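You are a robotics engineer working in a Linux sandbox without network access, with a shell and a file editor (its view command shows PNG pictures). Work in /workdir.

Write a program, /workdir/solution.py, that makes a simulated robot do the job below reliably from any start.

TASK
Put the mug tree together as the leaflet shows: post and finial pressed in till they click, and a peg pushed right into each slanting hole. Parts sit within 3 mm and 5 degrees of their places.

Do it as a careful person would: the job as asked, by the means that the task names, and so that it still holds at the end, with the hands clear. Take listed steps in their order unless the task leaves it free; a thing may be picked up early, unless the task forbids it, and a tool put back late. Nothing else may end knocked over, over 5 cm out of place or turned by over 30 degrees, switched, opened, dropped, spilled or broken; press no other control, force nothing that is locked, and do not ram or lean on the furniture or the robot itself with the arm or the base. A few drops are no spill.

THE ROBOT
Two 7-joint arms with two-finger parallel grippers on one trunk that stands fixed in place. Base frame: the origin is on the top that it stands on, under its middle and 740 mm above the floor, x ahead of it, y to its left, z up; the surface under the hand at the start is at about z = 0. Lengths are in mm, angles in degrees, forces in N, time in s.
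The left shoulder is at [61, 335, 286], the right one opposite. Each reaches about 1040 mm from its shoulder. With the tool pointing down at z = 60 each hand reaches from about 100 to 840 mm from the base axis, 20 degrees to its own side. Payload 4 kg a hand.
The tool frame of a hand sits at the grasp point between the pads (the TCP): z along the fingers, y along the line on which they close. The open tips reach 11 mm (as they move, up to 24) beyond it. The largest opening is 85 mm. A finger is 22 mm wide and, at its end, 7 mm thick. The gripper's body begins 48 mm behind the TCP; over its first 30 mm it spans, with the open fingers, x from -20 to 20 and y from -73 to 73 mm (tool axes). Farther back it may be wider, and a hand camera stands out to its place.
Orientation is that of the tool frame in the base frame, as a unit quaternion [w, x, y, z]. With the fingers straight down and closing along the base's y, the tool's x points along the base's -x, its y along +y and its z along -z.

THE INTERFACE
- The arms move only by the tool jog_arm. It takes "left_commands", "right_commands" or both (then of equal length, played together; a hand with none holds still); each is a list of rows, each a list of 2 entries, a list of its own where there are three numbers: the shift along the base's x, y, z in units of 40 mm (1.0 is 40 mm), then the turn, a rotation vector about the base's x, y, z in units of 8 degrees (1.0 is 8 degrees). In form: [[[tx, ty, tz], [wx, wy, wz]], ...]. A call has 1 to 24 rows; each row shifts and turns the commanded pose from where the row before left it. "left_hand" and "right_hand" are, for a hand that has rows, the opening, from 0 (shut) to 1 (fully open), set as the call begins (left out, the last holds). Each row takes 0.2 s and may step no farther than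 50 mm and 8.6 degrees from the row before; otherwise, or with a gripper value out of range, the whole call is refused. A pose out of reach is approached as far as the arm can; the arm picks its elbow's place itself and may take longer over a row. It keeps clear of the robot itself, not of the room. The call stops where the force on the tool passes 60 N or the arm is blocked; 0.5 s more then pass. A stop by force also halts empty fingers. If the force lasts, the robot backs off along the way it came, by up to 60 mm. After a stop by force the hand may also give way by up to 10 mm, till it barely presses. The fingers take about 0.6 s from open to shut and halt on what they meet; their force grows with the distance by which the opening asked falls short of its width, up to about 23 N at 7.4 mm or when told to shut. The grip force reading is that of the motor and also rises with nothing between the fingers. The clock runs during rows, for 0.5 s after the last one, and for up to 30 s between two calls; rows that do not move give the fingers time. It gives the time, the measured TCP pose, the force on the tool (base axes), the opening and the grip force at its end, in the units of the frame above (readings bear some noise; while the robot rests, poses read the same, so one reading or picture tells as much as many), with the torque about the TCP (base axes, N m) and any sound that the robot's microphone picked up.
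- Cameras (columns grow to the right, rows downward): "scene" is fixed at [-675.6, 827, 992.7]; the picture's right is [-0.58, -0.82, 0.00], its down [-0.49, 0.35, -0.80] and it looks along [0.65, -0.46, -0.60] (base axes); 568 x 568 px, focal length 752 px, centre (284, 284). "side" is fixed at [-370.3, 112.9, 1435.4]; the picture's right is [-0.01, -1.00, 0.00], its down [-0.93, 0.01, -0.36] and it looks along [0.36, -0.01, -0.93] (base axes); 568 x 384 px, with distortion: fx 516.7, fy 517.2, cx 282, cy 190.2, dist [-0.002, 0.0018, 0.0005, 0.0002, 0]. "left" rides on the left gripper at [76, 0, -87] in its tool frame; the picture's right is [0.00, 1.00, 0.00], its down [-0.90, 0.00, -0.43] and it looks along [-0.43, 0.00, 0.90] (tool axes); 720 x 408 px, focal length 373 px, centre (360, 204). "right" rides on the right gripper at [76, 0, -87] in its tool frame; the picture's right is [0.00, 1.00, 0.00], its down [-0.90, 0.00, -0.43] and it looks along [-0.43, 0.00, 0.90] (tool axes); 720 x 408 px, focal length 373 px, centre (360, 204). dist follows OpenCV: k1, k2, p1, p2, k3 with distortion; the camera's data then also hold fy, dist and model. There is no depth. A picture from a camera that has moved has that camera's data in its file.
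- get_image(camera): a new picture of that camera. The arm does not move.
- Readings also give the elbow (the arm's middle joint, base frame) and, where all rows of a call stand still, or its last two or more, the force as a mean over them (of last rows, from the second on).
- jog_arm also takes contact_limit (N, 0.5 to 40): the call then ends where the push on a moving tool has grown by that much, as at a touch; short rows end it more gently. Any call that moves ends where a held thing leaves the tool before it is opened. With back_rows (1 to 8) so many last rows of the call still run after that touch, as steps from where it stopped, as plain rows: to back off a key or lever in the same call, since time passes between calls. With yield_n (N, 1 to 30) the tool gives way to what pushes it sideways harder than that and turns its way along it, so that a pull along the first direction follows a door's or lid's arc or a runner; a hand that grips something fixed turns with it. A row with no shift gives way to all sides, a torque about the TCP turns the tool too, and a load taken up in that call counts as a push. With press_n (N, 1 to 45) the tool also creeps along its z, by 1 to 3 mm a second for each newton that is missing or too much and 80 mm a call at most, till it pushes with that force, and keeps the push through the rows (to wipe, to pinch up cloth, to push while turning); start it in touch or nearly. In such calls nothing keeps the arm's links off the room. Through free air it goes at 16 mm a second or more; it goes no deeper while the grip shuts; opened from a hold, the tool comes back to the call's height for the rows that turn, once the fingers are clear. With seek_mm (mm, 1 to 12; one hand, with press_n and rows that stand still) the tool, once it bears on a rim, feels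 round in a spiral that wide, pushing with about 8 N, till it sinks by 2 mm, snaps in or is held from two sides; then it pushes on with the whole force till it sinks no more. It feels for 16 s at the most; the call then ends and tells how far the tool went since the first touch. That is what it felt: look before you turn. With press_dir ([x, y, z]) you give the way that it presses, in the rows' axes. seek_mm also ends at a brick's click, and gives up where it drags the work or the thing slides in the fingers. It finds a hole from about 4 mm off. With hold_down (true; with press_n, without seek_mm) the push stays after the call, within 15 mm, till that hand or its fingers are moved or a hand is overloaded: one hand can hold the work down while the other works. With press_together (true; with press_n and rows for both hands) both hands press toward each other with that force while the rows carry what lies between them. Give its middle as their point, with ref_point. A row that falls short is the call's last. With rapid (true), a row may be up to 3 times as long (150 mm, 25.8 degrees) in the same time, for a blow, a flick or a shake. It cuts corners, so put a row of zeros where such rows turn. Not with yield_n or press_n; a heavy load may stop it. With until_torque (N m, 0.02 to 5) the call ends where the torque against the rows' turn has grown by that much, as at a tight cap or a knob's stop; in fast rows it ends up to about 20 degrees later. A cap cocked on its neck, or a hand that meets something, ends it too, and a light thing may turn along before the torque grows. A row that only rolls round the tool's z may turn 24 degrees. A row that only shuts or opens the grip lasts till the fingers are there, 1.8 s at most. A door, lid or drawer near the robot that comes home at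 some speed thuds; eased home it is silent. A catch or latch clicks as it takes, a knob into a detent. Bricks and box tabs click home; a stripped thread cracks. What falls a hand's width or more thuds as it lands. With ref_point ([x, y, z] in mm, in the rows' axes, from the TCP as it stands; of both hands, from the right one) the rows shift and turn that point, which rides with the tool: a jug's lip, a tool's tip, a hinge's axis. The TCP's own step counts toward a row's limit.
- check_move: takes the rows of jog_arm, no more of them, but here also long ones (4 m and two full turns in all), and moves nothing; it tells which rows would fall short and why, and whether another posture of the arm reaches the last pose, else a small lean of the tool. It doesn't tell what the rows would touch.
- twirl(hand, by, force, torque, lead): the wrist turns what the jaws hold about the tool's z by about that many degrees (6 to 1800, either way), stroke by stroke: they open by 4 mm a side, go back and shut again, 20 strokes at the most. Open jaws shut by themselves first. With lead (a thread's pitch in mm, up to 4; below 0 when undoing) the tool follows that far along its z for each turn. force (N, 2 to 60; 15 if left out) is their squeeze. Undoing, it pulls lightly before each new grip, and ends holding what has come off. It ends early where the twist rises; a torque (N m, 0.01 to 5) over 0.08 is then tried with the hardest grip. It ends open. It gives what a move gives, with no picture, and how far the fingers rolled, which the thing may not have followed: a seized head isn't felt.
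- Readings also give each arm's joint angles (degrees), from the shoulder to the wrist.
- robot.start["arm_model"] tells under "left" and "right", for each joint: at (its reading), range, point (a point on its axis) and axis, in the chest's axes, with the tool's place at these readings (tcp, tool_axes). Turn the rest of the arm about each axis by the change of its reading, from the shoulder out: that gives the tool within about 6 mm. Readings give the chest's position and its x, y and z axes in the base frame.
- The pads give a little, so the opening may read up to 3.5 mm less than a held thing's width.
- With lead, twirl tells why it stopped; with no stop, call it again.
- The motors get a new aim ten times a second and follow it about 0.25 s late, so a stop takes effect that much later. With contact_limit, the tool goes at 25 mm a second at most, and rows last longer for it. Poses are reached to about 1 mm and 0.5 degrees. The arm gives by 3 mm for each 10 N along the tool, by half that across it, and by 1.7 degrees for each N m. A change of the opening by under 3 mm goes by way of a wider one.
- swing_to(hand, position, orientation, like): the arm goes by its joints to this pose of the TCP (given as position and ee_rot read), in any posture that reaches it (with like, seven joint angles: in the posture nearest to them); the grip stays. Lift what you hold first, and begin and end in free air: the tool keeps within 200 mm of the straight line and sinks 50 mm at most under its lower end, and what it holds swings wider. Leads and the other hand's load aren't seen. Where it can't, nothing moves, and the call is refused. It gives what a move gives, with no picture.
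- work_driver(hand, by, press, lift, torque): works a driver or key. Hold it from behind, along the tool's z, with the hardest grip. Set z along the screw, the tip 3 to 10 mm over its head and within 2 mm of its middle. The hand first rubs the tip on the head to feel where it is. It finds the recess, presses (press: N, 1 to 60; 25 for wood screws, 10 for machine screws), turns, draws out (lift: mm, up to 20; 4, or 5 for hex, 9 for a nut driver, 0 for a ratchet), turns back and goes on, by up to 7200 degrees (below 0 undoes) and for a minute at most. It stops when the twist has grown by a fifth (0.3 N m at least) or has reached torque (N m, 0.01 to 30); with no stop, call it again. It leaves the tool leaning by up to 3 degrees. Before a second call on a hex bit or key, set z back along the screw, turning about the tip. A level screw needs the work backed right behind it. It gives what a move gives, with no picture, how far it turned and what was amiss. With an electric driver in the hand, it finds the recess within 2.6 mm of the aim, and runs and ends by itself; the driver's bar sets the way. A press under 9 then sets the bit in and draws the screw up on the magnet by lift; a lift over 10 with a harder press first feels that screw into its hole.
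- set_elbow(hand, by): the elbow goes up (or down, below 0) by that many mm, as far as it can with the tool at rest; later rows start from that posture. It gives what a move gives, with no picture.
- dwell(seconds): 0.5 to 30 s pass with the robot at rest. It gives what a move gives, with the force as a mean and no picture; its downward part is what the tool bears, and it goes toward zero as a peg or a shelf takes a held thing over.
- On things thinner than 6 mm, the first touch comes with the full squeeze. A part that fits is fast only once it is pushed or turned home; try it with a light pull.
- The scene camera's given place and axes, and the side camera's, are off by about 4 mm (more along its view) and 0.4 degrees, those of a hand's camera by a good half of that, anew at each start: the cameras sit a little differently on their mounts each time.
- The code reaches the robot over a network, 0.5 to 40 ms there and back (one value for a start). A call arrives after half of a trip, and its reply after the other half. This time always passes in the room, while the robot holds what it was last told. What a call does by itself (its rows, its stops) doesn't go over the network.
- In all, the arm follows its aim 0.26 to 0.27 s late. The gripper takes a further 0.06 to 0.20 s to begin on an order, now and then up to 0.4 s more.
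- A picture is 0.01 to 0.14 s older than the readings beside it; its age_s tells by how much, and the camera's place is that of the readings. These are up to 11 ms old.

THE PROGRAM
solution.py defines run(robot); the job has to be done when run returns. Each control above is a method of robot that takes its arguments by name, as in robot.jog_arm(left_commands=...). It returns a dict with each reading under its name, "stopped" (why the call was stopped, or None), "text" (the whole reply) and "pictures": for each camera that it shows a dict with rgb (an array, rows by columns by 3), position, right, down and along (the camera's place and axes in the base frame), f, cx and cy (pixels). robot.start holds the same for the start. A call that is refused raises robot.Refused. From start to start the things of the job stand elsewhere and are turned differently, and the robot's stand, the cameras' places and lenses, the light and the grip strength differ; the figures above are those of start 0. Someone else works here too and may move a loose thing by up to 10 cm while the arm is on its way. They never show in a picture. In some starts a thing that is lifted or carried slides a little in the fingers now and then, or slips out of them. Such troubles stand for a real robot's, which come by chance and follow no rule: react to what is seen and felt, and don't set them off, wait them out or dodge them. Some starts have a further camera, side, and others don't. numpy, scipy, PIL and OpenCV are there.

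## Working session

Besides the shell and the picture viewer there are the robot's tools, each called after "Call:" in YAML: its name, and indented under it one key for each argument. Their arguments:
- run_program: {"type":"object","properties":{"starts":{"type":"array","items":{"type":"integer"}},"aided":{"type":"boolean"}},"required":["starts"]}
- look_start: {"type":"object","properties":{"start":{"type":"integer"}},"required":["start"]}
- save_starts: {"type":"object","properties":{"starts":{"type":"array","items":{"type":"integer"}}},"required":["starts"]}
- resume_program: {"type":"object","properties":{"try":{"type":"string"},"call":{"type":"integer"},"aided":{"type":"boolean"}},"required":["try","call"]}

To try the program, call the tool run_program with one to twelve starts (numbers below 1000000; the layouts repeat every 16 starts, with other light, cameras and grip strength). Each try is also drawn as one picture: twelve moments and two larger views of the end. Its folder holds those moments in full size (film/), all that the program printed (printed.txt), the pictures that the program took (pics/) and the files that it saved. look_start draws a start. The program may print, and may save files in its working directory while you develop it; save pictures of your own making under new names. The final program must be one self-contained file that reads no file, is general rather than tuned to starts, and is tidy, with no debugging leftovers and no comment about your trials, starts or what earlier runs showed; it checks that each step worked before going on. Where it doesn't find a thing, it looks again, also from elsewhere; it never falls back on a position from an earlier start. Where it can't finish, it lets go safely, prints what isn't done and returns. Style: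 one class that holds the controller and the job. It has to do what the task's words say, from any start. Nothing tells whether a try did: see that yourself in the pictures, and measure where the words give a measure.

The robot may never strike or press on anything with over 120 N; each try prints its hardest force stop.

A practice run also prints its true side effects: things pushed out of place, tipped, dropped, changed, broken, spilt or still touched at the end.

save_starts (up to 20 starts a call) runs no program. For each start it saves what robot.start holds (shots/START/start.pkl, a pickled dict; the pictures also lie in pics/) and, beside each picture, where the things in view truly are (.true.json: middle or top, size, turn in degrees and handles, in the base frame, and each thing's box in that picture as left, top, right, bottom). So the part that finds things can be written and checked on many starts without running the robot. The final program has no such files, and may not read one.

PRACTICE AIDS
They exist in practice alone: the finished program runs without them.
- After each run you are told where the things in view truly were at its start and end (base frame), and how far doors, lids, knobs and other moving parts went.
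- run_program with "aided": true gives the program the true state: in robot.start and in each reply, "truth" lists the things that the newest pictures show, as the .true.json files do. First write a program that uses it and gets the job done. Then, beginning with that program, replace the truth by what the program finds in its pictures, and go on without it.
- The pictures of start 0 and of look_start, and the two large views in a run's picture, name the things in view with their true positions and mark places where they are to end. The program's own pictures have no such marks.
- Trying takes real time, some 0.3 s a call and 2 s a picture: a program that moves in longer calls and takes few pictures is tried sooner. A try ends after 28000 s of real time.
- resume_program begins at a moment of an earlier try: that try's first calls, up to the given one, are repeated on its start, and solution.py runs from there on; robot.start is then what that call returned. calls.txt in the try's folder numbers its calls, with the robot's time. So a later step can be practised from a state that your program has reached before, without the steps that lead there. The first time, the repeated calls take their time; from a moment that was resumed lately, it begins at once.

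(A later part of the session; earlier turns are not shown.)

```bash
cd /workdir; grep -v '^    ' runs/029_start0/log.txt | grep -v '  fit\|  best\|  cand' | cut -c1-220
```

```text
> survey call 2 t=2.1
< survey cpu 13.1
> carry_out post call 42 t=96.3
> fetch post call 42 t=96.3
> offer right post call 55 t=120.9
  tip [ 0.48 -0.32 30.56] lean [-0.11 -0.08] tree tilt [-0.03 -0.01]
  tip [0.11 0.41 5.5 ] lean [0.   0.01] tree tilt [-0.02  0.  ]
> press right post call 68 t=137.6
> inspect call 76 t=152.8
< carry_out cpu 7.7
> carry_out lower peg 1 call 84 t=170.2
> turn_tree call 84 t=170.2
  effort [inf]
  effort [ inf 3.98 1.49 1.78 1.51 1.43  inf  inf  inf 1.68 1.44 1.61]
> inspect call 95 t=192.1
> fetch lower peg 1 call 104 t=209.6
> offer left lower peg 1 call 117 t=228.2
  tip [ 4.05 -1.93 33.31] lean [-6.6   2.08] tree tilt [0.05 0.05]
  tip [0.69 0.55 4.59] lean [-3.62 -0.14] tree tilt [0.02 0.05]
> slide left lower peg 1 call 135 t=267.6
  tip [  0.44  -0.17 -13.48] lean [-4.91  0.54] tree tilt [0.08 0.06]
  judge lower peg 1 BAD [-0.1 -0.2  3.6] sag 4.84 aside +0.72 TRUE tilt 60 roll -0.7 tree [(0.0)]
< carry_out cpu 28.4
> carry_out lower peg 1 call 150 t=294.8
> fetch lower peg 1 call 150 t=294.8
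> slide right lower peg 1 call 162 t=319.3
  judge lower peg 1 BAD [0.4 0.3 0.5] sag 4.71 aside +0.78 TRUE tilt 60 roll -14.1 tree [(0.1)]
< carry_out cpu 2.0
> carry_out lower peg 1 call 171 t=332.1
> fetch lower peg 1 call 171 t=332.1
> slide right lower peg 1 call 183 t=351.5
  judge lower peg 1 OK  [0.4 0.2 0.3] sag 3.35 aside +0.15 TRUE tilt 58 roll +0.3 tree [(0.2)]
< carry_out cpu 2.0
> carry_out lower peg 2 call 193 t=368.0
> turn_tree call 193 t=368.0
  effort [1.33]
> fetch lower peg 2 call 193 t=368.0
> offer left lower peg 2 call 206 t=388.7
  tip [ 1.56  1.16 34.33] lean [-4.46 -0.64] tree tilt [-0.01  0.04]
  tip [1.18 0.46 4.6 ] lean [-4.18 -0.59] tree tilt [-0.01  0.05]
> slide left lower peg 2 call 220 t=424.9
  tip [  0.03  -0.01 -16.64] lean [-3.56  0.13] tree tilt [-0.02  0.12]
  judge lower peg 2 OK  [ 0.3 -0.1  0.9] sag 3.49 aside +0.21 TRUE tilt 58 roll +0.2 tree [(0.2)]
< carry_out cpu 22.5
> carry_out middle peg 1 call 231 t=438.0
> turn_tree call 231 t=438.0
  effort [1.28]
> fetch middle peg 1 call 231 t=438.0
> offer right middle peg 1 call 245 t=457.4
  tip [ 1.11 -0.99 31.  ] lean [-3.96 -0.44] tree tilt [-0.02  0.07]
  tip [0.21 0.5  4.43] lean [-3.19 -0.12] tree tilt [-0.04  0.07]
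> slide right middle peg 1 call 260 t=484.3
  tip [  0.04   0.07 -16.72] lean [-3.73  0.17] tree tilt [-0.    0.17]
  judge middle peg 1 OK  [0.1 0.3 0.8] sag 3.50 aside -0.09 TRUE tilt 59 roll -0.2 tree [(0.7)]
< carry_out cpu 5.8
> carry_out middle peg 2 call 271 t=497.2
> turn_tree call 271 t=497.2
  effort [1.35]
> fetch middle peg 2 call 271 t=497.2
> offer left middle peg 2 call 286 t=519.9
  tip [-3.59  1.06 23.45] lean [2.39 0.04] tree tilt [0.01 0.06]
  tip [-0.21 -0.54  5.02] lean [-2.81 -0.02] tree tilt [0.02 0.05]
> slide left middle peg 2 call 299 t=543.4
  tip [  0.88  -0.75 -14.52] lean [-5.96  0.55] tree tilt [0.05 0.23]
  judge middle peg 2 BAD [-0.4 -0.1  3.2] sag 3.90 aside +0.37 TRUE tilt 59 roll -0.4 tree [(0.5)]
< carry_out cpu 5.7
> carry_out middle peg 2 call 312 t=564.9
> fetch middle peg 2 call 312 t=564.9
> slide right middle peg 2 call 326 t=593.2
  judge middle peg 2 BAD [ 0.3 -0.2  2.3] sag 5.22 aside -1.35 TRUE tilt 60 roll -12.3 tree [(-0.1)]
< carry_out cpu 3.1
> carry_out middle peg 2 call 336 t=608.7
> fetch middle peg 2 call 336 t=608.7
> slide right middle peg 2 call 348 t=627.2
  judge middle peg 2 OK  [ 0.3 -0.5  0.6] sag 3.66 aside +1.37 TRUE tilt 59 roll +3.3 tree [(0.6)]
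< carry_out cpu 6.1
> carry_out upper peg 1 call 359 t=647.3
> turn_tree call 359 t=647.3
  effort [1.21]
> fetch upper peg 1 call 359 t=647.3
> offer right upper peg 1 call 372 t=664.8
  tip [-0.64 -0.15 30.5 ] lean [-3.22  1.79] tree tilt [ 0.02 -0.02]
  tip [-0.22 -0.17  4.24] lean [-3.08  0.12] tree tilt [-0.    0.01]
> slide right upper peg 1 call 385 t=681.8
  tip [  0.24   0.51 -16.58] lean [-3.86  1.54] tree tilt [-0.38 -0.05]
  judge upper peg 1 BAD [0.1 0.3 0.6] sag 3.53 aside +3.77 TRUE tilt 59 roll -2.8 tree [(-4.8)]
< carry_out cpu 4.3
> carry_out upper peg 1 call 396 t=695.1
> fetch upper peg 1 call 396 t=695.1
> slide left upper peg 1 call 410 t=724.4
  judge upper peg 1 OK  [-0.3  0.4  0.8] sag 3.80 aside +0.44 TRUE tilt 59 roll -12.3 tree [(-3.5)]
< carry_out cpu 2.4
> carry_out upper peg 2 call 419 t=738.0
> turn_tree call 419 t=738.0
  effort [1.11]
> fetch upper peg 2 call 419 t=738.0
> offer right upper peg 2 call 433 t=756.0
  tip [-0.24 -0.71 29.57] lean [-2.57 -0.96] tree tilt [0.03 0.04]
  tip [-0.33 -0.7   5.35] lean [-3.12 -1.74] tree tilt [0.04 0.04]
  tip [ 0.58 -0.11  4.72] lean [-3.61 -0.61] tree tilt [0.04 0.03]
> slide right upper peg 2 call 452 t=780.9
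  tip [  0.53   0.2  -15.52] lean [-5.7   0.79] tree tilt [0.6  0.29]
  judge upper peg 2 OK  [0.1 0.1 1.7] sag 3.66 aside -0.09 TRUE tilt 59 roll -0.9 tree [(0.6)]
> inspect call 465 t=809.2
  judge lower peg 1 OK  [0.4 0.1 0.2] sag 3.59 aside +0.03 TRUE tilt 58 roll +1.9 tree [(0.4)]
  judge lower peg 2 OK  [0.1 0.2 0. ] sag 3.42 aside -0.04 TRUE tilt 58 roll +0.2 tree [(0.4)]
  judge middle peg 1 OK  [0.3 0.2 0.1] sag 3.18 aside +0.33 TRUE tilt 58 roll -0.4 tree [(0.4)]
  judge middle peg 2 BAD [ 0.5 -0.4  0.2] sag 3.93 aside +2.38 TRUE tilt 59 roll +6.5 tree [(0.4)]
  judge upper peg 1 BAD [0.1 0.  0.7] sag 4.56 aside -3.40 TRUE tilt 60 roll -13.6 tree [(0.4)]
  judge upper peg 2 OK  [ 0.3 -0.5  1. ] sag 3.71 aside +0.46 TRUE tilt 59 roll -0.3 tree [(0.4)]
< carry_out cpu 32.1
> carry_out middle peg 2 call 487 t=878.1
> fetch middle peg 2 call 487 t=878.1
> slide right middle peg 2 call 500 t=905.6
  judge middle peg 2 OK  [-0.1  0.   0.5] sag 3.46 aside +0.18 TRUE tilt 59 roll -4.4 tree [(-0.4)]
< carry_out cpu 2.5
> carry_out upper peg 1 call 510 t=920.7
> fetch upper peg 1 call 510 t=920.7
> slide left upper peg 1 call 523 t=946.5
  judge upper peg 1 OK  [ 0.1 -0.3 -0.3] sag 3.49 aside -0.80 TRUE tilt 58 roll -1.5 tree [(0.4)]
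> inspect call 532 t=959.7
  judge lower peg 1 OK  [0.4 0.  0.1] sag 3.54 aside +0.23 TRUE tilt 58 roll +4.3 tree [(0.7)]
  judge lower peg 2 OK  [0.1 0.2 0.1] sag 3.31 aside -0.38 TRUE tilt 58 roll +0.2 tree [(0.7)]
  judge middle peg 1 OK  [ 0.4  0.3 -0. ] sag 3.27 aside +0.11 TRUE tilt 58 roll -0.2 tree [(0.7)]
  judge middle peg 2 OK  [ 0.6 -1.  -0.2] sag 3.67 aside -0.35 TRUE tilt 59 roll -3.1 tree [(0.7)]
  judge upper peg 1 OK  [ 0.1 -0.5  0.6] sag 3.38 aside -0.66 TRUE tilt 58 roll -1.1 tree [(0.7)]
  judge upper peg 2 OK  [ 0.2 -0.5  0.9] sag 3.62 aside +0.15 TRUE tilt 59 roll -0.4 tree [(0.7)]
< carry_out cpu 33.1
> carry_out finial call 556 t=1043.7
> fetch finial call 556 t=1043.7
> offer left finial call 569 t=1064.8
  tip [-0.64 -0.56 29.45] lean [ 0.56 -0.6 ] tree tilt [ 0.04 -0.01]
  tip [ 0.19 -0.73  5.05] lean [ 0.03 -0.09] tree tilt [0.03 0.04]
> press left finial call 583 t=1087.4
> inspect call 590 t=1100.0
  judge lower peg 1 OK  [ 0.4 -0.2  0.1] sag 3.61 aside +0.28 TRUE tilt 59 roll +4.6 tree [(0.9)]
  judge lower peg 2 OK  [ 0.3 -0.4 -0.1] sag 3.56 aside -0.05 TRUE tilt 58 roll -0.2 tree [(0.9)]
  judge middle peg 1 OK  [ 0.6 -0.9 -0.1] sag 3.38 aside +0.60 TRUE tilt 58 roll -0.8 tree [(0.9)]
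  judge middle peg 2 OK  [ 0.1 -0.9  0.2] sag 3.66 aside -0.79 TRUE tilt 59 roll -5.3 tree [(0.9)]
  judge upper peg 1 OK  [ 0.2 -0.2  0.2] sag 3.53 aside -1.07 TRUE tilt 58 roll -1.2 tree [(0.9)]
  judge upper peg 2 OK  [ 0.3 -0.4  0.7] sag 3.65 aside -0.11 TRUE tilt 59 roll -0.4 tree [(0.9)]
  judge finial OK  [-0.1  0.3  0.3] sag -0.07 aside +0.13 
< carry_out cpu 17.2
END ['finial', 'lower peg 1', 'lower peg 2', 'middle peg 1', 'middle peg 2', 'post', 'upper peg 1', 'upper peg 2'] 1289.068064212799 191.639284959 [('foot', [180.0, 21.0, 11.0], 51.0, 0), (' peg', [145.0, 45.0, 165.0], 5
```

```bash
cd /workdir && awk '/> offer left lower peg 1/,/> carry_out lower peg 2/' runs/029_start0/log.txt | cut -c1-200
```

```text
> offer left lower peg 1 call 117 t=228.2
  best left put in the lower peg 1 [1.14 1.19 1.55] 3 12
    118 swing l t=233.7 [223.2, 113.8, 196.5] F [0.5, 0.5, -1.0] o 14.7 q [46, 26, 7, 105, -12, 80, -71]  
    119 swing l t=237.7 [256.6, -139.1, 325.5] F [0.4, 0.2, 0.1] o 14.7 q [67, 28, 0, 66, -1, 86, -134]  
    120 swing l t=239.3 [161.9, -90.8, 155.6] F [0.7, -0.2, 0.2] o 14.7 q [70, 45, 1, 75, -9, 87, -131]  
  best right watch from the side [2.83 3.03 3.92] 7 328
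    123 swing r t=254.7 [423.1, 118.1, 706.4] F [-0.1, -0.3, 0.1] o 43.6 q [40, 2, -7, 62, -9, 52, 26]  
    124 swing r t=257.5 [-145.2, 293.7, 439.0] F [0.6, 0.0, -0.1] o 43.6 q [87, 21, -33, 77, 26, 43, 23]  
    125 swing r t=260.1 [107.4, 17.4, 254.8] F [0.2, -0.9, 1.1] o 43.6 q [97, 20, -3, 98, 21, 80, 43]  
  fit14 [122, 127] peg [172.5 -25.  119.9] el 28.4 az -98.6 yaw 31.7 share 0.89/205 d [-1.88 -0.09 -0.91  0.33  1.33 -0.3 ] err [0.6 0.3 0.1] 61 -8.0
  fit14 [122, 127] tree [175.3  18.8   0. ] el 89.9 az 45.5 yaw -96.3 share 0.79/305 d [ 0.87  0.15  0.03 -0.04 -0.05  0.13] err [ 0.4 -0.1  0. ] 0 84.0
  tip [ 4.05 -1.93 33.31] lean [-6.6   2.08] tree tilt [0.05 0.05]
    128 jog_a l contact_limit=6.00 t=263.1 [165.3, -67.5, 139.8] F [0.3, -0.7, -0.5] o 14.7 q [68, 42, 0, 84, -11, 79, -128]  
  fit15 [130, 131] peg [172.3  -3.3 100.6] el 31.4 az -96.0 yaw 35.8 share 0.89/189 d [-0.24  0.12 -0.03  0.22  0.37 -0.2 ] err [ 0.4 -0.1 -0.2] 58 -6.0
  fit15 [130, 131] tree [175.3  18.8   0. ] el 89.9 az 62.6 yaw -96.2 share 0.78/338 d [ 0.07  0.02  0.02 -0.02 -0.05  0.07] err [ 0.3 -0.1  0. ] 0 84.0
  tip [0.69 0.55 4.59] lean [-3.62 -0.14] tree tilt [0.02 0.05]
    132 jog_a l t=265.4 [165.6, -69.0, 139.7] F [-0.5, 0.5, 0.7] o 14.7 q [67, 42, 0, 84, -11, 79, -128]  
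    133 jog_a l t=266.2 [165.9, -67.9, 139.5] F [0.1, 0.0, -0.7] o 14.7 q [68, 42, 0, 84, -10, 79, -128]  
    134 jog_a l t=266.9 [165.4, -67.4, 139.4] F [0.2, 0.2, -0.5] o 14.7 q [67, 42, 0, 84, -11, 79, -128]  
    135 jog_a l t=267.6 [165.5, -69.1, 139.4] F [0.5, 0.6, -0.4] o 14.7 q [68, 42, 0, 84, -11, 80, -128]  
> slide left lower peg 1 call 135 t=267.6
    136 jog_a l t=269.2 [167.6, -49.9, 127.3] F [0.1, -1.8, 2.1] o 14.7 q [67, 41, 0, 89, -10, 76, -126]  
  fit16 [137, 138] peg [175.6  15.4  90.1] el 30.2 az -96.6 yaw 35.2 share 0.86/143 d [-0.01 -0.4  -1.22  0.21  0.3  -0.24] err [0.2 0.2 0.4] 60 -7.0
  fit16 [137, 138] tree [176.1  23.    0. ] el 89.9 az 38.9 yaw -96.0 share 0.72/352 d [-4.29  0.4   0.04 -0.07 -0.07  0.18] err [0.3 0.1 0. ] 0 84.0
  tip [  0.44  -0.17 -13.48] lean [-4.91  0.54] tree tilt [0.08 0.06]
    139 jog_a l left_hand=0.42 t=270.6 [167.3, -49.7, 126.9] F [-0.4, 0.9, -0.4] o 36.2 q [67, 41, 0, 89, -10, 76, -126]  
    140 jog_a l t=272.1 [185.6, -65.8, 176.1] F [-0.1, -0.4, -0.7] o 36.2 q [66, 40, 1, 80, -10, 85, -127]  
  fit17 [142, 143] tree [176.2  23.1   0.1] el 89.9 az 53.8 yaw -96.0 share 0.80/363 d [-0.08  0.06  0.06 -0.03 -0.05 -0.  ] err [0.3 0.2 0.1] 0 84.0
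  fit18 [142, 143] peg [175.6  15.4  89.5] el 30.2 az -96.9 yaw 83.9 share 0.97/204 d [ 0.21 -0.03  2.68  0.05 -0.46  0.  ] err [ 0.   0.2 -0.1] 60 -7.0
  judge lower peg 1 BAD [-0.1 -0.2  3.6] sag 4.84 aside +0.72 TRUE tilt 60 roll -0.7 tree [(0.0)]
  best right stand aside [0.8  0.84 0.88] 18 96
    144 swing r t=278.4 [-48.3, 220.6, 512.0] F [0.5, -1.1, -0.4] o 43.6 q [97, 14, -20, 66, 28, 73, 24]  
    145 swing r t=283.2 [66.5, 168.1, 814.5] F [1.0, -0.2, 0.1] o 43.6 q [61, -3, -38, 53, 24, 61, 34]  
    146 swing r t=285.7 [393.5, -60.3, 642.0] F [0.6, -0.8, -0.5] o 43.6 q [40, -10, -2, 72, 4, 71, 17]  
    147 swing r t=288.3 [319.8, -336.9, 430.1] F [-0.9, 0.6, -0.3] o 43.6 q [0, -7, 1, 91, 0, 96, 1]  
    148 jog_a r right_hand=1.00 t=289.4 [319.9, -336.8, 430.1] F [-0.1, -0.5, 1.5] o 85.3 q [0, -7, 1, 91, 0, 96, 1]  
  best left stand aside [0.78 0.82 0.87] 48 96
    149 swing l t=293.7 [320.1, 383.3, 429.9] F [0.7, -0.2, -0.2] o 36.2 q [-10, -6, 1, 90, 0, 97, -123]  
    150 jog_a l left_hand=1.00 t=294.8 [320.2, 383.3, 429.9] F [0.2, -0.1, 0.6] o 84.9 q [-10, -6, 1, 90, 0, 97, -123]  
< carry_out cpu 28.4
> carry_out lower peg 1 call 150 t=294.8
> fetch lower peg 1 call 150 t=294.8
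    151 jog_a r right_hand=0.42 t=296.3 [319.9, -336.8, 430.1] F [-0.4, 0.1, 0.0] o 36.2 q [0, -7, 1, 91, 0, 96, 1]  
  best right take the lower peg 1 [1.12  inf  inf] 1 3
    152 swing r t=300.0 [192.4, -72.4, 171.1] F [-0.2, 0.0, -0.5] o 36.2 q [22, 19, -3, 129, -42, 56, 61]  
  best left watch from the side [2.61 2.92 2.98] 18 296
    155 swing l t=307.0 [337.6, 206.5, 312.6] F [0.2, -0.7, -0.5] o 84.9 q [2, 10, -2, 100, -19, 86, -27]  
    156 swing l t=312.5 [263.3, 55.9, 222.8] F [-0.4, 1.1, -0.4] o 84.9 q [17, 26, -2, 111, -39, 75, 69]  
  fit19 [154, 158] tree [176.5  23.4   0.1] el 89.9 az 136.3 yaw -96.0 share 0.78/493 d [-0.4   0.26  0.1   0.07 -0.05 -0.01] err [0.4 0.6 0.1] 0 84.0
  fit20 [154, 158] peg [175.1  16.   89.9] el 31.2 az -95.9 yaw 83.9 share 0.97/200 d [ 0.1   0.11  0.33 -0.35 -1.15 -0.  ] err [0.2 1.1 1. ] 60 -7.0
    159 jog_a r right_hand=0.42 t=314.7 [192.7, -72.4, 171.4] F [-0.6, -0.9, 0.8] o 36.2 q [22, 19, -3, 129, -42, 56, 61]  
    160 jog_a r t=315.5 [193.7, -70.8, 172.6] F [-0.7, -0.4, 0.0] o 36.2 q [23, 20, -3, 128, -41, 57, 59]  
    161 jog_a r contact_limit=8.00 t=318.2 [168.4, -48.7, 128.8] F [-0.5, 0.0, -0.2] o 36.2 q [27, 26, -6, 133, -50, 46, 65]  
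    162 jog_a r right_hand=0.00 t=319.3 [168.4, -48.6, 129.0] F [-0.5, 0.2, 0.4] o 14.7 q [27, 26, -6, 133, -50, 46, 66]  
> slide right lower peg 1 call 162 t=319.3
    163 jog_a r t=320.4 [169.1, -45.2, 127.1] F [-0.9, -1.1, 0.3] o 14.7 q [22, 34, -5, 131, -54, 53, 66]  
    164 jog_a r right_hand=0.42 t=321.6 [169.3, -45.2, 127.0] F [0.6, -0.3, 0.0] o 36.3 q [22, 34, -5, 131, -54, 53, 66]  
    165 jog_a r t=323.1 [200.7, -72.5, 163.7] F [0.3, 1.2, 0.3] o 36.3 q [17, 28, -2, 127, -45, 63, 60]  
  fit21 [167, 168] tree [176.8  24.5   0.1] el 89.9 az 112.9 yaw -96.1 share 0.79/581 d [-1.08  0.2   0.13  0.03 -0.05 -0.08] err [0.8 0.6 0.1] 0 84.0
  fit22 [167, 168] peg [176.   19.7  88.2] el 30.3 az -97.1 yaw 84.0 share 0.96/201 d [ 0.37  0.28  0.65 -0.41 -1.61 -0.  ] err [ 0.2  0.6 -0.3] 60 -14.0
  judge lower peg 1 BAD [0.4 0.3 0.5] sag 4.71 aside +0.78 TRUE tilt 60 roll -14.1 tree [(0.1)]
  best left stand aside [0.78 0.8  0.82] 48 96
    169 swing l t=327.6 [319.5, 384.6, 430.6] F [1.4, 0.6, 0.8] o 84.9 q [-10, -7, 2, 90, 0, 96, 57]  
  best right stand aside [0.81 0.83 0.85] 48 96
    170 swing r t=330.8 [320.2, -335.2, 430.7] F [-1.0, 1.2, 0.7] o 36.3 q [-2, -7, 0, 90, 0, 97, 46]  
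    171 jog_a r right_hand=1.00 t=332.1 [320.3, -335.0, 430.4] F [-0.1, -0.2, -0.6] o 85.0 q [-1, -7, 0, 90, 0, 97, 46]  
< carry_out cpu 2.0
> carry_out lower peg 1 call 171 t=332.1
> fetch lower peg 1 call 171 t=332.1
    172 jog_a r right_hand=0.42 t=333.6 [320.3, -335.0, 430.4] F [-0.6, 0.3, 0.2] o 36.6 q [-1, -7, 0, 90, 0, 97, 46]  
  best right take the lower peg 1 [1.07  inf  inf] 1 3
    173 swing r t=336.6 [192.2, -68.1, 169.4] F [-0.2, -0.3, -0.5] o 36.6 q [24, 20, -2, 129, -43, 55, 61]  
  best left watch from the side [2.73 2.78 2.98] 15 272
    176 swing l t=341.3 [313.8, 177.1, 333.6] F [-1.4, 0.3, 0.2] o 84.9 q [40, -4, -6, 107, 16, 75, 72]  
    177 swing l t=344.8 [108.3, 22.4, 255.1] F [-0.2, 0.4, -0.4] o 84.9 q [92, -1, -14, 125, 32, 54, 85] dq [-14.55   0.29 -14.25  -0.27  -0.23  -0.37   0.37] 
  fit23 [175, 179] tree [175.9  24.6   0.1] el 89.9 az 95.0 yaw -96.2 share 0.78/501 d [ 0.02 -0.9   0.12  0.01 -0.07 -0.02] err [-0.1  0.7  0.1] 0 84.0
  fit24 [175, 179] peg [175.5  19.7  88.1] el 30.4 az -97.2 yaw 84.0 share 0.98/183 d [ 0.29 -0.1   0.1   0.41 -1.34  0.  ] err [-0.4  0.7 -0.4] 60 -14.0
    180 jog_a r right_hand=0.42 t=346.9 [192.4, -68.2, 169.4] F [0.8, -0.5, 0.8] o 36.6 q [24, 20, -2, 129, -43, 55, 61]  
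    181 jog_a r t=347.6 [192.5, -68.4, 170.7] F [-0.4, 0.3, -0.1] o 36.6 q [24, 20, -2, 129, -43, 56, 60]  
    182 jog_a r contact_limit=8.00 t=350.4 [167.0, -45.1, 126.3] F [0.0, 0.0, 0.1] o 36.6 q [27, 26, -7, 134, -52, 44, 67]  
    183 jog_a r right_hand=0.00 t=351.5 [167.0, -45.2, 126.4] F [0.1, -0.7, 0.5] o 15.1 q [27, 26, -7, 134, -52, 44, 67]  
> slide right lower peg 1 call 183 t=351.5
    184 jog_a r t=352.8 [168.8, -43.3, 127.6] F [0.4, -1.7, 0.7] o 15.1 q [21, 33, -6, 131, -54, 53, 65]  
    185 jog_a r right_hand=0.42 t=353.9 [168.7, -43.3, 127.5] F [0.5, -0.1, -0.2] o 36.5 q [21, 34, -6, 131, -54, 53, 65]  
    186 jog_a r t=355.4 [200.2, -70.7, 164.4] F [-0.3, -0.2, -0.2] o 36.5 q [17, 28, -3, 127, -45, 62, 60]  
  fit25 [188, 189] tree [176.2  25.3   0.1] el 89.9 az 83.3 yaw -96.2 share 0.78/562 d [-0.74  0.22  0.09 -0.   -0.08 -0.07] err [-0.8  0.4  0.1] 0 84.0
  fit26 [188, 189] peg [175.5  20.7  88. ] el 31.7 az -96.4 yaw 83.8 share 0.95/196 d [ 0.15 -0.01  0.09  0.12 -1.39  0.  ] err [-0.7  1.1  0.4] 58 -23.0
  judge lower peg 1 OK  [0.4 0.2 0.3] sag 3.35 aside +0.15 TRUE tilt 58 roll +0.3 tree [(0.2)]
  best left stand aside [0.87 0.88 0.92] 48 96
    190 swing l t=359.5 [335.3, 94.5, 314.5] F [-0.1, 0.4, -0.1] o 84.9 q [67, 0, 6, 111, 28, 63, 97]  
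    191 swing l t=363.7 [319.8, 385.7, 429.9] F [-0.5, 0.4, 0.4] o 84.9 q [-7, -6, 4, 90, 1, 96, 102]  
  best right stand aside [0.81 0.83 0.85] 48 96
    192 swing r t=366.8 [319.9, -335.0, 429.9] F [0.2, -0.8, -0.5] o 36.5 q [3, -7, 3, 91, 0, 96, 46]  
    193 jog_a r right_hand=1.00 t=368.0 [320.2, -335.0, 429.7] F [0.5, 0.8, 0.5] o 84.6 q [3, -7, 3, 91, 0, 96, 46]  
< carry_out cpu 2.0
> carry_out lower peg 2 call 193 t=368.0
```

View /workdir/runs/029_start0/film.png

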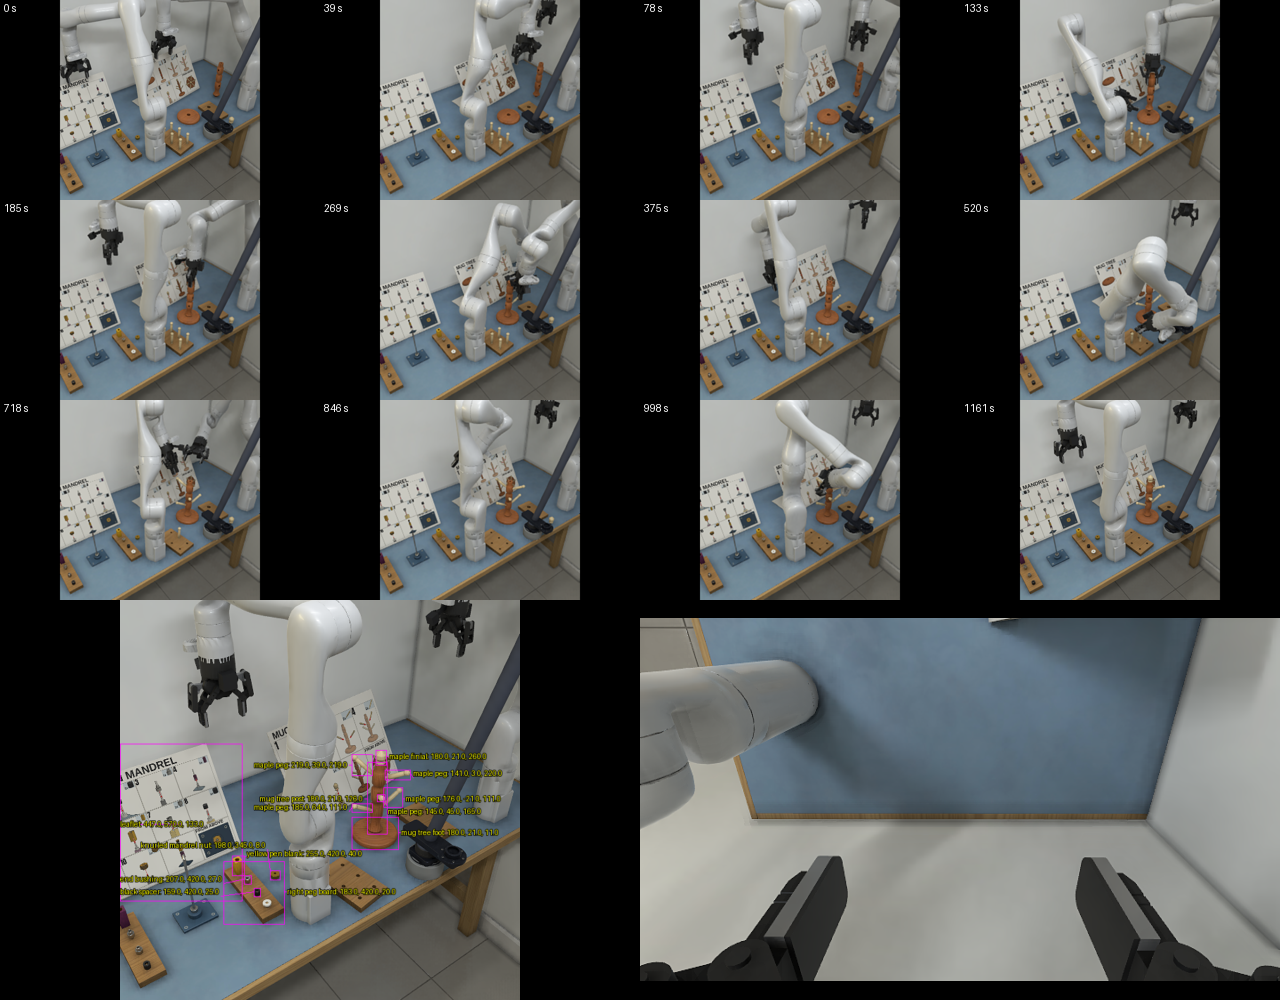

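```bash
cd /workdir && awk '/> offer right upper peg 1/,/> inspect call 465/' runs/029_start0/log.txt | grep -v 'swing\|best' | cut -c1-170; awk '/> offer left middle peg 2/,/> carry_out upper peg 1/' runs/029_start0/log.txt | grep -v 'swing\|best' | cut -c1-170
```

```text
> offer right upper peg 1 call 372 t=664.8
  fit58 [376, 379] peg [221.5  38.8 222.5] el 31.7 az 21.3 yaw -85.2 share 0.85/213 d [ 1.16 -0.16 -0.29 -0.19 -0.94  0.13] err [-0.3  0.5 -0.1] 58 -111.0
  fit58 [376, 379] tree [180.8  21.    0.1] el 90.0 az -45.8 yaw -96.6 share 0.82/477 d [ 1.02 -0.16  0.1  -0.02  0.01  1.03] err [-0.2  1.   0.1] 0 83.0
  tip [-0.64 -0.15 30.5 ] lean [-3.22  1.79] tree tilt [ 0.02 -0.02]
    380 jog_a r contact_limit=6.00 t=678.8 [261.9, 55.9, 248.7] F [0.2, 0.0, -0.6] o 14.8 q [38, 39, 0, 81, -35, 94, -139]  
  fit59 [382, 383] peg [201.7  30.3 207.8] el 31.9 az 23.4 yaw -83.6 share 0.85/204 d [-0.8  -0.    0.13  0.15  0.54 -0.08] err [0.4 1.3 0.3] 58 -109.0
  fit59 [382, 383] tree [181.1  21.1   0.1] el 90.0 az 96.9 yaw -96.5 share 0.76/525 d [-0.09  0.27  0.14  0.   -0.01  0.09] err [0.1 1.1 0.1] 0 83.0
  tip [-0.22 -0.17  4.24] lean [-3.08  0.12] tree tilt [-0.    0.01]
    384 jog_a r t=681.1 [262.5, 56.4, 248.6] F [0.2, 0.2, -0.6] o 14.8 q [38, 39, 0, 80, -35, 94, -140]  
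    385 jog_a r t=681.8 [262.5, 56.2, 248.4] F [1.0, -0.2, -1.0] o 14.8 q [38, 39, 0, 80, -36, 94, -140]  
> slide right upper peg 1 call 385 t=681.8
    386 jog_a r t=683.3 [245.8, 48.7, 236.7] F [2.2, -0.2, 2.2] o 14.8 q [38, 38, 0, 86, -36, 90, -138]  
  fit60 [387, 388] peg [184.9  22.6 196.3] el 31.5 az 23.1 yaw -83.7 share 0.81/151 d [-2.05 -0.6   0.8  -1.14  1.94  0.73] err [-0.2  0.5 -0.4] 59 -109.0
  fit60 [387, 388] tree [181.2  21.    0.2] el 89.6 az -173.1 yaw -95.2 share 0.76/507 d [0.1  0.18 0.21 0.37 0.08 1.29] err [-0.6  0.9  0.2] 0 83.0
  tip [  0.24   0.51 -16.58] lean [-3.86  1.54] tree tilt [-0.38 -0.05]
    389 jog_a r right_hand=0.42 t=685.0 [245.2, 48.4, 235.8] F [-0.5, -0.4, -0.2] o 36.0 q [38, 38, 0, 86, -36, 90, -138]  
    390 jog_a r t=686.5 [285.3, 38.3, 273.5] F [0.4, -0.2, -0.6] o 36.0 q [36, 38, 1, 77, -34, 99, -140]  
  fit61 [392, 393] tree [180.9  21.    0. ] el 89.9 az 121.8 yaw -92.2 share 0.81/480 d [-0.01 -0.29  0.05  0.03 -0.05  3.02] err [-0.1  1.1  0. ] 0 83.0
  fit62 [392, 393] peg [185.5  23.4 195.9] el 31.4 az 23.5 yaw -152.3 share 0.99/186 d [ 0.22  0.21  1.23 -2.08  0.49  0.  ] err [-0.7  1.5 -0.9] 59 -109.0
  judge upper peg 1 BAD [0.1 0.3 0.6] sag 3.53 aside +3.77 TRUE tilt 59 roll -2.8 tree [(-4.8)]
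    395 jog_a r right_hand=1.00 t=692.0 [320.0, -339.2, 429.9] F [0.3, -0.1, 0.0] o 84.6 q [2, -7, 3, 91, 0, 96, -133]  
< carry_out cpu 4.3
> carry_out upper peg 1 call 396 t=695.1
> fetch upper peg 1 call 396 t=695.1
    397 jog_a l left_hand=0.42 t=697.0 [319.6, 380.7, 429.8] F [0.2, -0.1, 0.9] o 36.1 q [-15, -6, -3, 90, 0, 97, -78]  
  fit63 [401, 405] tree [180.9  21.2   0.2] el 90.0 az 98.9 yaw -91.9 share 0.83/297 d [-0.15 -0.05  0.21  0.01 -0.04  0.26] err [-0.1  1.3  0.2] 0 83.0
  fit64 [401, 405] peg [186.   23.7 196. ] el 31.5 az 23.4 yaw -151.7 share 0.88/186 d [ 0.16  0.49  0.91  1.38 -0.4   0.  ] err [-0.2  1.8 -0.7] 59 -109.0
    406 jog_a l left_hand=0.42 t=718.9 [271.6, 55.2, 283.7] F [0.4, 0.1, -0.8] o 36.1 q [32, 20, -2, 94, -21, 87, 120]  
    407 jog_a l t=719.6 [270.7, 55.7, 283.8] F [0.3, 0.0, -0.1] o 36.1 q [32, 20, -2, 94, -20, 87, 120]  
    408 jog_a l contact_limit=8.00 t=722.3 [245.2, 49.5, 235.4] F [0.0, 0.1, 0.8] o 36.1 q [34, 22, -4, 102, -21, 78, 120]  
    409 jog_a l contact_limit=8.00 t=723.2 [246.1, 49.1, 235.6] F [0.2, 0.6, 0.2] o 36.1 q [33, 21, -4, 102, -22, 77, 121]  
    410 jog_a l left_hand=0.00 t=724.4 [246.0, 49.1, 235.5] F [0.7, -0.5, -0.5] o 14.5 q [33, 21, -4, 102, -22, 77, 121]  
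> slide left upper peg 1 call 410 t=724.4
    411 jog_a l t=725.3 [242.8, 54.1, 235.2] F [-0.5, 1.5, -0.1] o 14.5 q [29, 16, -5, 109, -25, 70, 130]  
    412 jog_a l left_hand=0.42 t=726.2 [242.8, 54.1, 235.1] F [-0.2, 0.2, -0.7] o 36.2 q [29, 16, -5, 109, -25, 70, 130]  
    413 jog_a l t=728.5 [265.5, 66.3, 284.0] F [0.7, 0.4, -0.5] o 36.2 q [27, 14, -4, 102, -24, 80, 129]  
  fit65 [415, 416] tree [179.6  22.1   0.2] el 90.0 az 94.7 yaw -91.5 share 0.86/288 d [-0.88 -1.35  0.18  0.   -0.04  0.4 ] err [-0.4  1.2  0.2] 0 85.0
  fit66 [415, 416] peg [184.7  24.5 195.8] el 31.2 az 28.0 yaw -151.3 share 0.87/189 d [0.04 0.07 0.2  0.69 0.08 0.  ] err [ 0.3  1.4 -0.2] 59 -120.0
  judge upper peg 1 OK  [-0.3  0.4  0.8] sag 3.80 aside +0.44 TRUE tilt 59 roll -12.3 tree [(-3.5)]
    419 jog_a l left_hand=1.00 t=738.0 [319.8, 381.3, 430.2] F [1.0, -0.1, -0.2] o 85.1 q [-10, -6, 2, 90, 0, 96, 146]  
< carry_out cpu 2.4
> carry_out upper peg 2 call 419 t=738.0
> turn_tree call 419 t=738.0
  effort [1.11]
> fetch upper peg 2 call 419 t=738.0
    420 jog_a r right_hand=0.42 t=740.0 [320.6, -337.8, 429.8] F [0.4, 0.5, -0.2] o 36.3 q [1, -7, 2, 91, 0, 96, -43]  
  fit67 [424] peg [ 64.6 177.1   0.6] el 89.5 az -33.4 yaw 9.0 share 0.67/137 d [ 0.17  0.49  0.13  0.33  0.   -0.02] err [-0.1  0.9  0.1] 0 -81.0
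    425 jog_a r right_hand=0.42 t=746.7 [103.3, 182.5, 115.0] F [-0.2, -0.4, -0.9] o 36.5 q [64, 57, 0, 69, -36, 85, -42]  
    426 jog_a r t=747.5 [105.0, 182.7, 114.9] F [-0.4, 0.3, -0.2] o 36.5 q [64, 56, 0, 70, -36, 85, -42]  
    427 jog_a r contact_limit=8.00 t=750.2 [64.4, 176.8, 76.4] F [0.1, 0.4, -0.1] o 36.5 q [66, 58, -2, 75, -38, 78, -40]  
    428 jog_a r contact_limit=8.00 t=751.0 [65.3, 176.4, 76.9] F [-0.8, 0.6, 0.3] o 36.8 q [67, 58, -1, 76, -38, 77, -40]  
    429 jog_a r right_hand=0.00 t=752.1 [65.3, 176.3, 76.7] F [-0.1, 0.0, 0.1] o 15.0 q [67, 58, -1, 76, -38, 77, -40]  
    430 jog_a r t=753.6 [65.7, 176.5, 101.7] F [-0.6, -0.4, -0.8] o 15.0 q [67, 55, -1, 75, -37, 79, -41]  
    431 jog_a r t=755.0 [65.8, 176.2, 148.1] F [0.5, 0.2, -0.3] o 15.0 q [67, 51, -2, 74, -37, 83, -45]  
  fit68 [433] peg [ 66.  176.2  71.6] el 89.0 az 157.2 yaw 9.6 share 0.79/125 d [-0.4  -0.67 -0.05 -0.57 -1.67  0.57] err [-0.7  0.5  1.1] 1 -81.0
> offer right upper peg 2 call 433 t=756.0
  fit69 [437, 442] peg [141.2   1.5 222.2] el 32.5 az -151.7 yaw 28.1 share 0.90/204 d [-0.53 -0.21  0.4  -0.03  0.11  0.03] err [-0.9  0.7  0.1] 58 -62.0
  fit69 [437, 442] tree [179.3  21.8   0. ] el 90.0 az 45.8 yaw -92.8 share 0.82/301 d [ 0.3  -0.3   0.01 -0.03 -0.04 -1.29] err [-0.7  0.9  0. ] 0 85.0
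  tip [-0.24 -0.71 29.57] lean [-2.57 -0.96] tree tilt [0.03 0.04]
    443 jog_a r contact_limit=6.00 t=775.8 [101.4, -19.1, 248.0] F [0.5, -0.1, 0.1] o 15.0 q [83, 1, -11, 119, 15, 55, -74]  
  fit70 [445, 446] peg [158.3  11.4 208.2] el 31.9 az -152.6 yaw 28.0 share 0.89/189 d [ 0.41 -0.15  0.29 -0.06  0.15  0.09] err [-1.2  1.1  0.8] 58 -63.0
  fit70 [445, 446] tree [179.2  22.    0. ] el 89.9 az 47.7 yaw -94.7 share 0.83/318 d [-0.17 -0.11  0.02 -0.04 -0.05 -1.91] err [-0.7  1.1  0. ] 0 85.0
  tip [-0.33 -0.7   5.35] lean [-3.12 -1.74] tree tilt [0.04 0.04]
    447 jog_a r contact_limit=6.00 t=778.0 [100.7, -16.5, 247.9] F [-0.8, 0.0, -0.4] o 15.0 q [84, 2, -11, 119, 16, 56, -77]  
  fit71 [449, 450] peg [159.2  12.3 208.6] el 31.4 az -154.5 yaw 25.8 share 0.89/194 d [-0.17 -0.33 -0.41 -0.09 -0.21  0.11] err [-0.   1.   0.8] 59 -65.0
  fit71 [449, 450] tree [179.5  21.8   0. ] el 90.0 az 32.8 yaw -95.2 share 0.81/318 d [ 0.16  0.35  0.01 -0.04 -0.03 -0.51] err [-0.4  0.8  0. ] 0 85.0
  tip [ 0.58 -0.11  4.72] lean [-3.61 -0.61] tree tilt [0.04 0.03]
    451 jog_a r t=780.2 [99.3, -15.6, 248.1] F [0.0, -0.4, 0.3] o 15.0 q [84, 2, -11, 118, 15, 56, -77]  
    452 jog_a r t=780.9 [100.3, -15.9, 248.1] F [-0.3, -0.4, -0.1] o 15.0 q [84, 2, -11, 118, 15, 56, -77]  
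> slide right upper peg 2 call 452 t=780.9
    453 jog_a r t=782.5 [115.8, -7.6, 235.9] F [-1.5, -0.4, 2.2] o 15.0 q [82, 4, -10, 119, 17, 53, -77]  
  fit72 [454, 455] peg [175.5  20.3 197.3] el 30.0 az -155.6 yaw 26.0 share 0.80/134 d [-0.18 -0.2   1.2  -0.27  0.62  0.26] err [-0.6  0.3 -0.5] 60 -66.0
  fit72 [454, 455] tree [178.9  21.6   0.3] el 89.3 az 25.6 yaw -94.7 share 0.80/352 d [ 0.19 -0.56  0.28 -0.58 -0.34  0.51] err [-0.7  0.3 -0.7] 1 85.0
  tip [  0.53   0.2  -15.52] lean [-5.7   0.79] tree tilt [0.6  0.29]
    456 jog_a r right_hand=0.42 t=783.9 [117.2, -7.6, 234.5] F [0.4, -0.2, -0.2] o 36.7 q [82, 4, -10, 119, 17, 53, -77]  
    457 jog_a r t=785.4 [104.0, -12.9, 288.4] F [0.5, 0.4, -0.2] o 36.7 q [83, 0, -12, 112, 14, 64, -75]  
  fit73 [459, 460] tree [179.5  21.9   0.1] el 89.9 az 29.3 yaw -95.6 share 0.82/355 d [-0.27  0.5   0.07 -0.06 -0.04 -0.94] err [-0.4  0.9  0.1] 0 85.0
  fit74 [459, 460] peg [174.1  19.6 196.5] el 31.4 az -155.5 yaw 24.4 share 0.94/199 d [ 0.19 -0.04  0.82  0.89 -0.34 -0.  ] err [-0.5  0.8 -0.3] 59 -66.0
  judge upper peg 2 OK  [0.1 0.1 1.7] sag 3.66 aside -0.09 TRUE tilt 59 roll -0.9 tree [(0.6)]
    462 jog_a r right_hand=1.00 t=792.8 [320.1, -338.0, 429.8] F [0.2, -0.7, 0.5] o 84.7 q [2, -7, 3, 91, 0, 96, -88]  
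> inspect call 465 t=809.2
> offer left middle peg 2 call 286 t=519.9
  fit43 [290, 294] peg [144.1  50.3 161.9] el 37.4 az 143.3 yaw -36.7 share 0.85/243 d [ 5.09 -0.5   1.08 -0.42 -4.86  0.43] err [-0.2  0.4 -0.1] 52 53.0
  fit43 [290, 294] tree [175.8  25.2   0.1] el 89.9 az 83.5 yaw -96.6 share 0.83/242 d [ 0.24  0.14  0.06  0.   -0.06  0.11] err [-0.2  0.4  0.1] 0 84.0
  tip [-3.59  1.06 23.45] lean [2.39 0.04] tree tilt [0.01 0.06]
    295 jog_a l contact_limit=6.00 t=541.1 [97.5, 82.6, 193.3] F [0.7, 0.3, 0.2] o 14.7 q [-6, 10, -107, 135, 32, 45, -86]  
  fit44 [297, 298] peg [156.9  38.8 154.1] el 32.2 az 143.4 yaw -35.9 share 0.78/232 d [-0.37  0.05 -0.15  0.33 -0.23 -0.28] err [-0.3  0.3 -0.2] 58 53.0
  fit44 [297, 298] tree [175.8  25.3   0. ] el 89.9 az 68.3 yaw -96.6 share 0.83/253 d [-0.05  0.01  0.02 -0.01 -0.05  0.02] err [-0.1  0.4  0. ] 0 84.0
  tip [-0.21 -0.54  5.02] lean [-2.81 -0.02] tree tilt [0.02 0.05]
    299 jog_a l t=543.4 [97.9, 84.0, 192.9] F [0.5, -0.9, -1.1] o 14.7 q [-7, 10, -108, 136, 33, 45, -87]  
> slide left middle peg 2 call 299 t=543.4
    300 jog_a l t=545.0 [112.1, 71.8, 179.5] F [-2.0, 1.7, 2.2] o 14.7 q [8, 6, -86, 136, 29, 38, -78]  
  fit45 [301, 302] peg [172.7  26.5 143.7] el 28.9 az 143.0 yaw -37.8 share 0.83/172 d [0.37 0.22 1.04 0.16 0.78 0.02] err [-0.5 -0.1  0.3] 61 53.0
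  fit45 [301, 302] tree [178.3  22.6  -0.1] el 89.8 az 77.0 yaw -96.2 share 0.80/271 d [ 2.4   2.77 -0.06 -0.03 -0.24  0.37] err [ 0.4  1.1 -0.1] 0 84.0
  tip [  0.88  -0.75 -14.52] lean [-5.96  0.55] tree tilt [0.05 0.23]
    303 jog_a l left_hand=0.42 t=546.7 [112.2, 71.9, 179.1] F [0.5, 0.1, -0.1] o 36.5 q [9, 6, -85, 136, 29, 38, -78]  
    304 jog_a l t=548.3 [102.2, 81.4, 232.5] F [-0.1, -0.5, 0.2] o 36.5 q [-14, 17, -121, 130, 34, 57, -88]  
  fit46 [306, 307] tree [178.4  22.5   0. ] el 90.0 az 94.8 yaw -96.5 share 0.84/266 d [ 0.12  0.14  0.03  0.01 -0.04 -0.28] err [0.4 0.6 0. ] 0 84.0
  fit47 [306, 307] peg [172.3  27.  142.9] el 31.1 az 143.1 yaw -36.3 share 0.86/203 d [ 0.54  0.07 -0.8  -0.74 -1.61 -0.  ] err [-0.2  0.9 -0.1] 59 53.0
  judge middle peg 2 BAD [-0.4 -0.1  3.2] sag 3.90 aside +0.37 TRUE tilt 59 roll -0.4 tree [(0.5)]
    312 jog_a l left_hand=1.00 t=564.9 [320.1, 381.9, 430.1] F [0.5, -0.8, 0.3] o 84.9 q [-111, 15, -118, 89, 13, 98, -96]  
< carry_out cpu 5.7
> carry_out middle peg 2 call 312 t=564.9
> fetch middle peg 2 call 312 t=564.9
    313 jog_a r right_hand=0.42 t=566.6 [319.9, -336.9, 430.0] F [-1.1, 0.4, -0.1] o 35.8 q [-2, -7, 0, 91, 0, 96, 92]  
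  fit48 [318, 321] tree [178.4  22.8  -0. ] el 90.0 az -79.2 yaw -96.6 share 0.85/301 d [-0.32 -0.08 -0.02 -0.01  0.02 -0.14] err [ 0.4  0.7 -0. ] 0 84.0
  fit49 [318, 321] peg [172.3  27.  143.4] el 30.4 az 143.0 yaw -36.8 share 0.95/200 d [ 0.23 -0.11  1.88  0.01 -0.84 -0.  ] err [-0.4  1.1 -0.1] 59 53.0
    322 jog_a r right_hand=0.42 t=587.9 [114.0, 79.8, 234.8] F [0.8, 0.1, -0.4] o 35.8 q [88, 28, 1, 85, 7, 81, -120]  
    323 jog_a r t=588.6 [112.8, 80.4, 234.8] F [-0.2, 0.2, 0.4] o 35.8 q [89, 28, 1, 85, 8, 81, -121]  
    324 jog_a r contact_limit=8.00 t=591.3 [119.6, 66.1, 181.3] F [0.3, -0.5, -0.1] o 35.8 q [88, 31, 1, 92, 8, 72, -122]  
    325 jog_a r contact_limit=8.00 t=592.1 [120.2, 67.0, 182.6] F [-1.0, 0.0, -0.1] o 35.8 q [88, 30, 1, 92, 8, 72, -121]  
    326 jog_a r right_hand=0.00 t=593.2 [120.2, 67.0, 182.5] F [0.0, 0.9, 0.1] o 14.6 q [88, 30, 1, 92, 8, 72, -121]  
> slide right middle peg 2 call 326 t=593.2
    327 jog_a r t=594.1 [123.0, 64.4, 182.0] F [-0.1, 0.3, 0.4] o 14.6 q [91, 25, 3, 100, 11, 62, -130]  
    328 jog_a r right_hand=0.42 t=595.3 [123.0, 64.4, 181.9] F [0.1, 0.4, -1.1] o 36.8 q [91, 25, 3, 100, 11, 62, -130]  
    329 jog_a r t=596.8 [112.4, 72.3, 235.9] F [0.0, -0.7, 0.4] o 36.8 q [92, 22, 3, 94, 10, 72, -130]  
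  fit50 [331, 332] tree [181.2  21.6  -0. ] el 90.0 az -9.2 yaw -97.9 share 0.87/292 d [ 0.84  2.97 -0.03 -0.05  0.   -1.28] err [ 0.3  0.6 -0. ] 0 82.0
  fit51 [331, 332] peg [176.1  25.5 143. ] el 29.8 az 143.6 yaw -37.8 share 0.93/198 d [ 0.28  0.05  0.52  1.06 -0.69 -0.  ] err [0.  1.4 0.1] 60 47.0
  judge middle peg 2 BAD [ 0.3 -0.2  2.3] sag 5.22 aside -1.35 TRUE tilt 60 roll -12.3 tree [(-0.1)]
    336 jog_a r right_hand=1.00 t=608.7 [320.1, -338.4, 429.9] F [0.4, -0.3, -0.3] o 84.6 q [-1, -7, 1, 91, 0, 97, -133]  
< carry_out cpu 3.1
> carry_out middle peg 2 call 336 t=608.7
> fetch middle peg 2 call 336 t=608.7
    337 jog_a r right_hand=0.42 t=610.5 [320.1, -338.4, 429.9] F [-0.4, 0.0, -0.2] o 35.9 q [-1, -7, 1, 91, 0, 97, -133]  
  fit52 [341, 344] tree [181.1  21.6   0. ] el 90.0 az -92.9 yaw -98.4 share 0.83/313 d [ 0.03 -0.11  0.02 -0.    0.05 -0.53] err [0.1 0.5 0. ] 0 82.0
  fit53 [341, 344] peg [175.9  25.5 142.9] el 29.9 az 143.5 yaw -38.6 share 0.97/200 d [ 0.18 -0.01  0.85  0.52 -0.67 -0.  ] err [-0.1  1.4  0.2] 60 47.0
    345 jog_a r right_hand=0.42 t=622.7 [116.7, 81.2, 232.8] F [-1.0, 0.5, -0.9] o 35.9 q [87, 31, 0, 82, 7, 85, -116]  
    346 jog_a r t=623.4 [117.3, 82.0, 232.6] F [0.4, -0.8, -0.8] o 35.9 q [87, 31, 0, 82, 8, 85, -117]  
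    347 jog_a r contact_limit=8.00 t=626.1 [122.4, 64.4, 180.3] F [-0.3, 0.3, -0.2] o 35.9 q [86, 32, 0, 90, 8, 75, -118]  
    348 jog_a r right_hand=0.00 t=627.2 [121.8, 64.6, 180.8] F [1.6, -0.9, 0.1] o 14.8 q [87, 32, 0, 90, 8, 75, -118]  
> slide right middle peg 2 call 348 t=627.2
    349 jog_a r t=628.4 [125.0, 64.6, 182.3] F [-2.5, 0.8, 2.3] o 14.8 q [81, 39, -3, 80, 4, 88, -105]  
    350 jog_a r right_hand=0.42 t=629.5 [125.8, 63.9, 181.4] F [0.3, 0.5, 0.0] o 36.7 q [81, 39, -3, 80, 5, 87, -105]  
    351 jog_a r t=631.0 [125.4, 89.1, 230.0] F [-0.3, -0.4, 0.2] o 36.5 q [82, 39, -3, 70, 4, 97, -104]  
  fit54 [353, 354] tree [181.1  22.    0.2] el 90.0 az -1.2 yaw -97.6 share 0.83/388 d [-0.42 -0.1   0.21 -0.03 -0.    0.86] err [0.1 2.  0.2] 0 83.0
  fit55 [353, 354] peg [176.9  24.7 142.2] el 31.3 az 140.8 yaw -37.5 share 0.93/195 d [ 0.2  -0.39 -0.59  0.27 -0.14  0.  ] err [0.4 1.7 0.4] 59 53.0
  judge middle peg 2 OK  [ 0.3 -0.5  0.6] sag 3.66 aside +1.37 TRUE tilt 59 roll +3.3 tree [(0.6)]
    359 jog_a r right_hand=1.00 t=647.3 [320.3, -338.0, 430.0] F [0.9, 0.0, 0.6] o 84.6 q [1, -7, 3, 90, 0, 97, -88]  
< carry_out cpu 6.1
> carry_out upper peg 1 call 359 t=647.3
```

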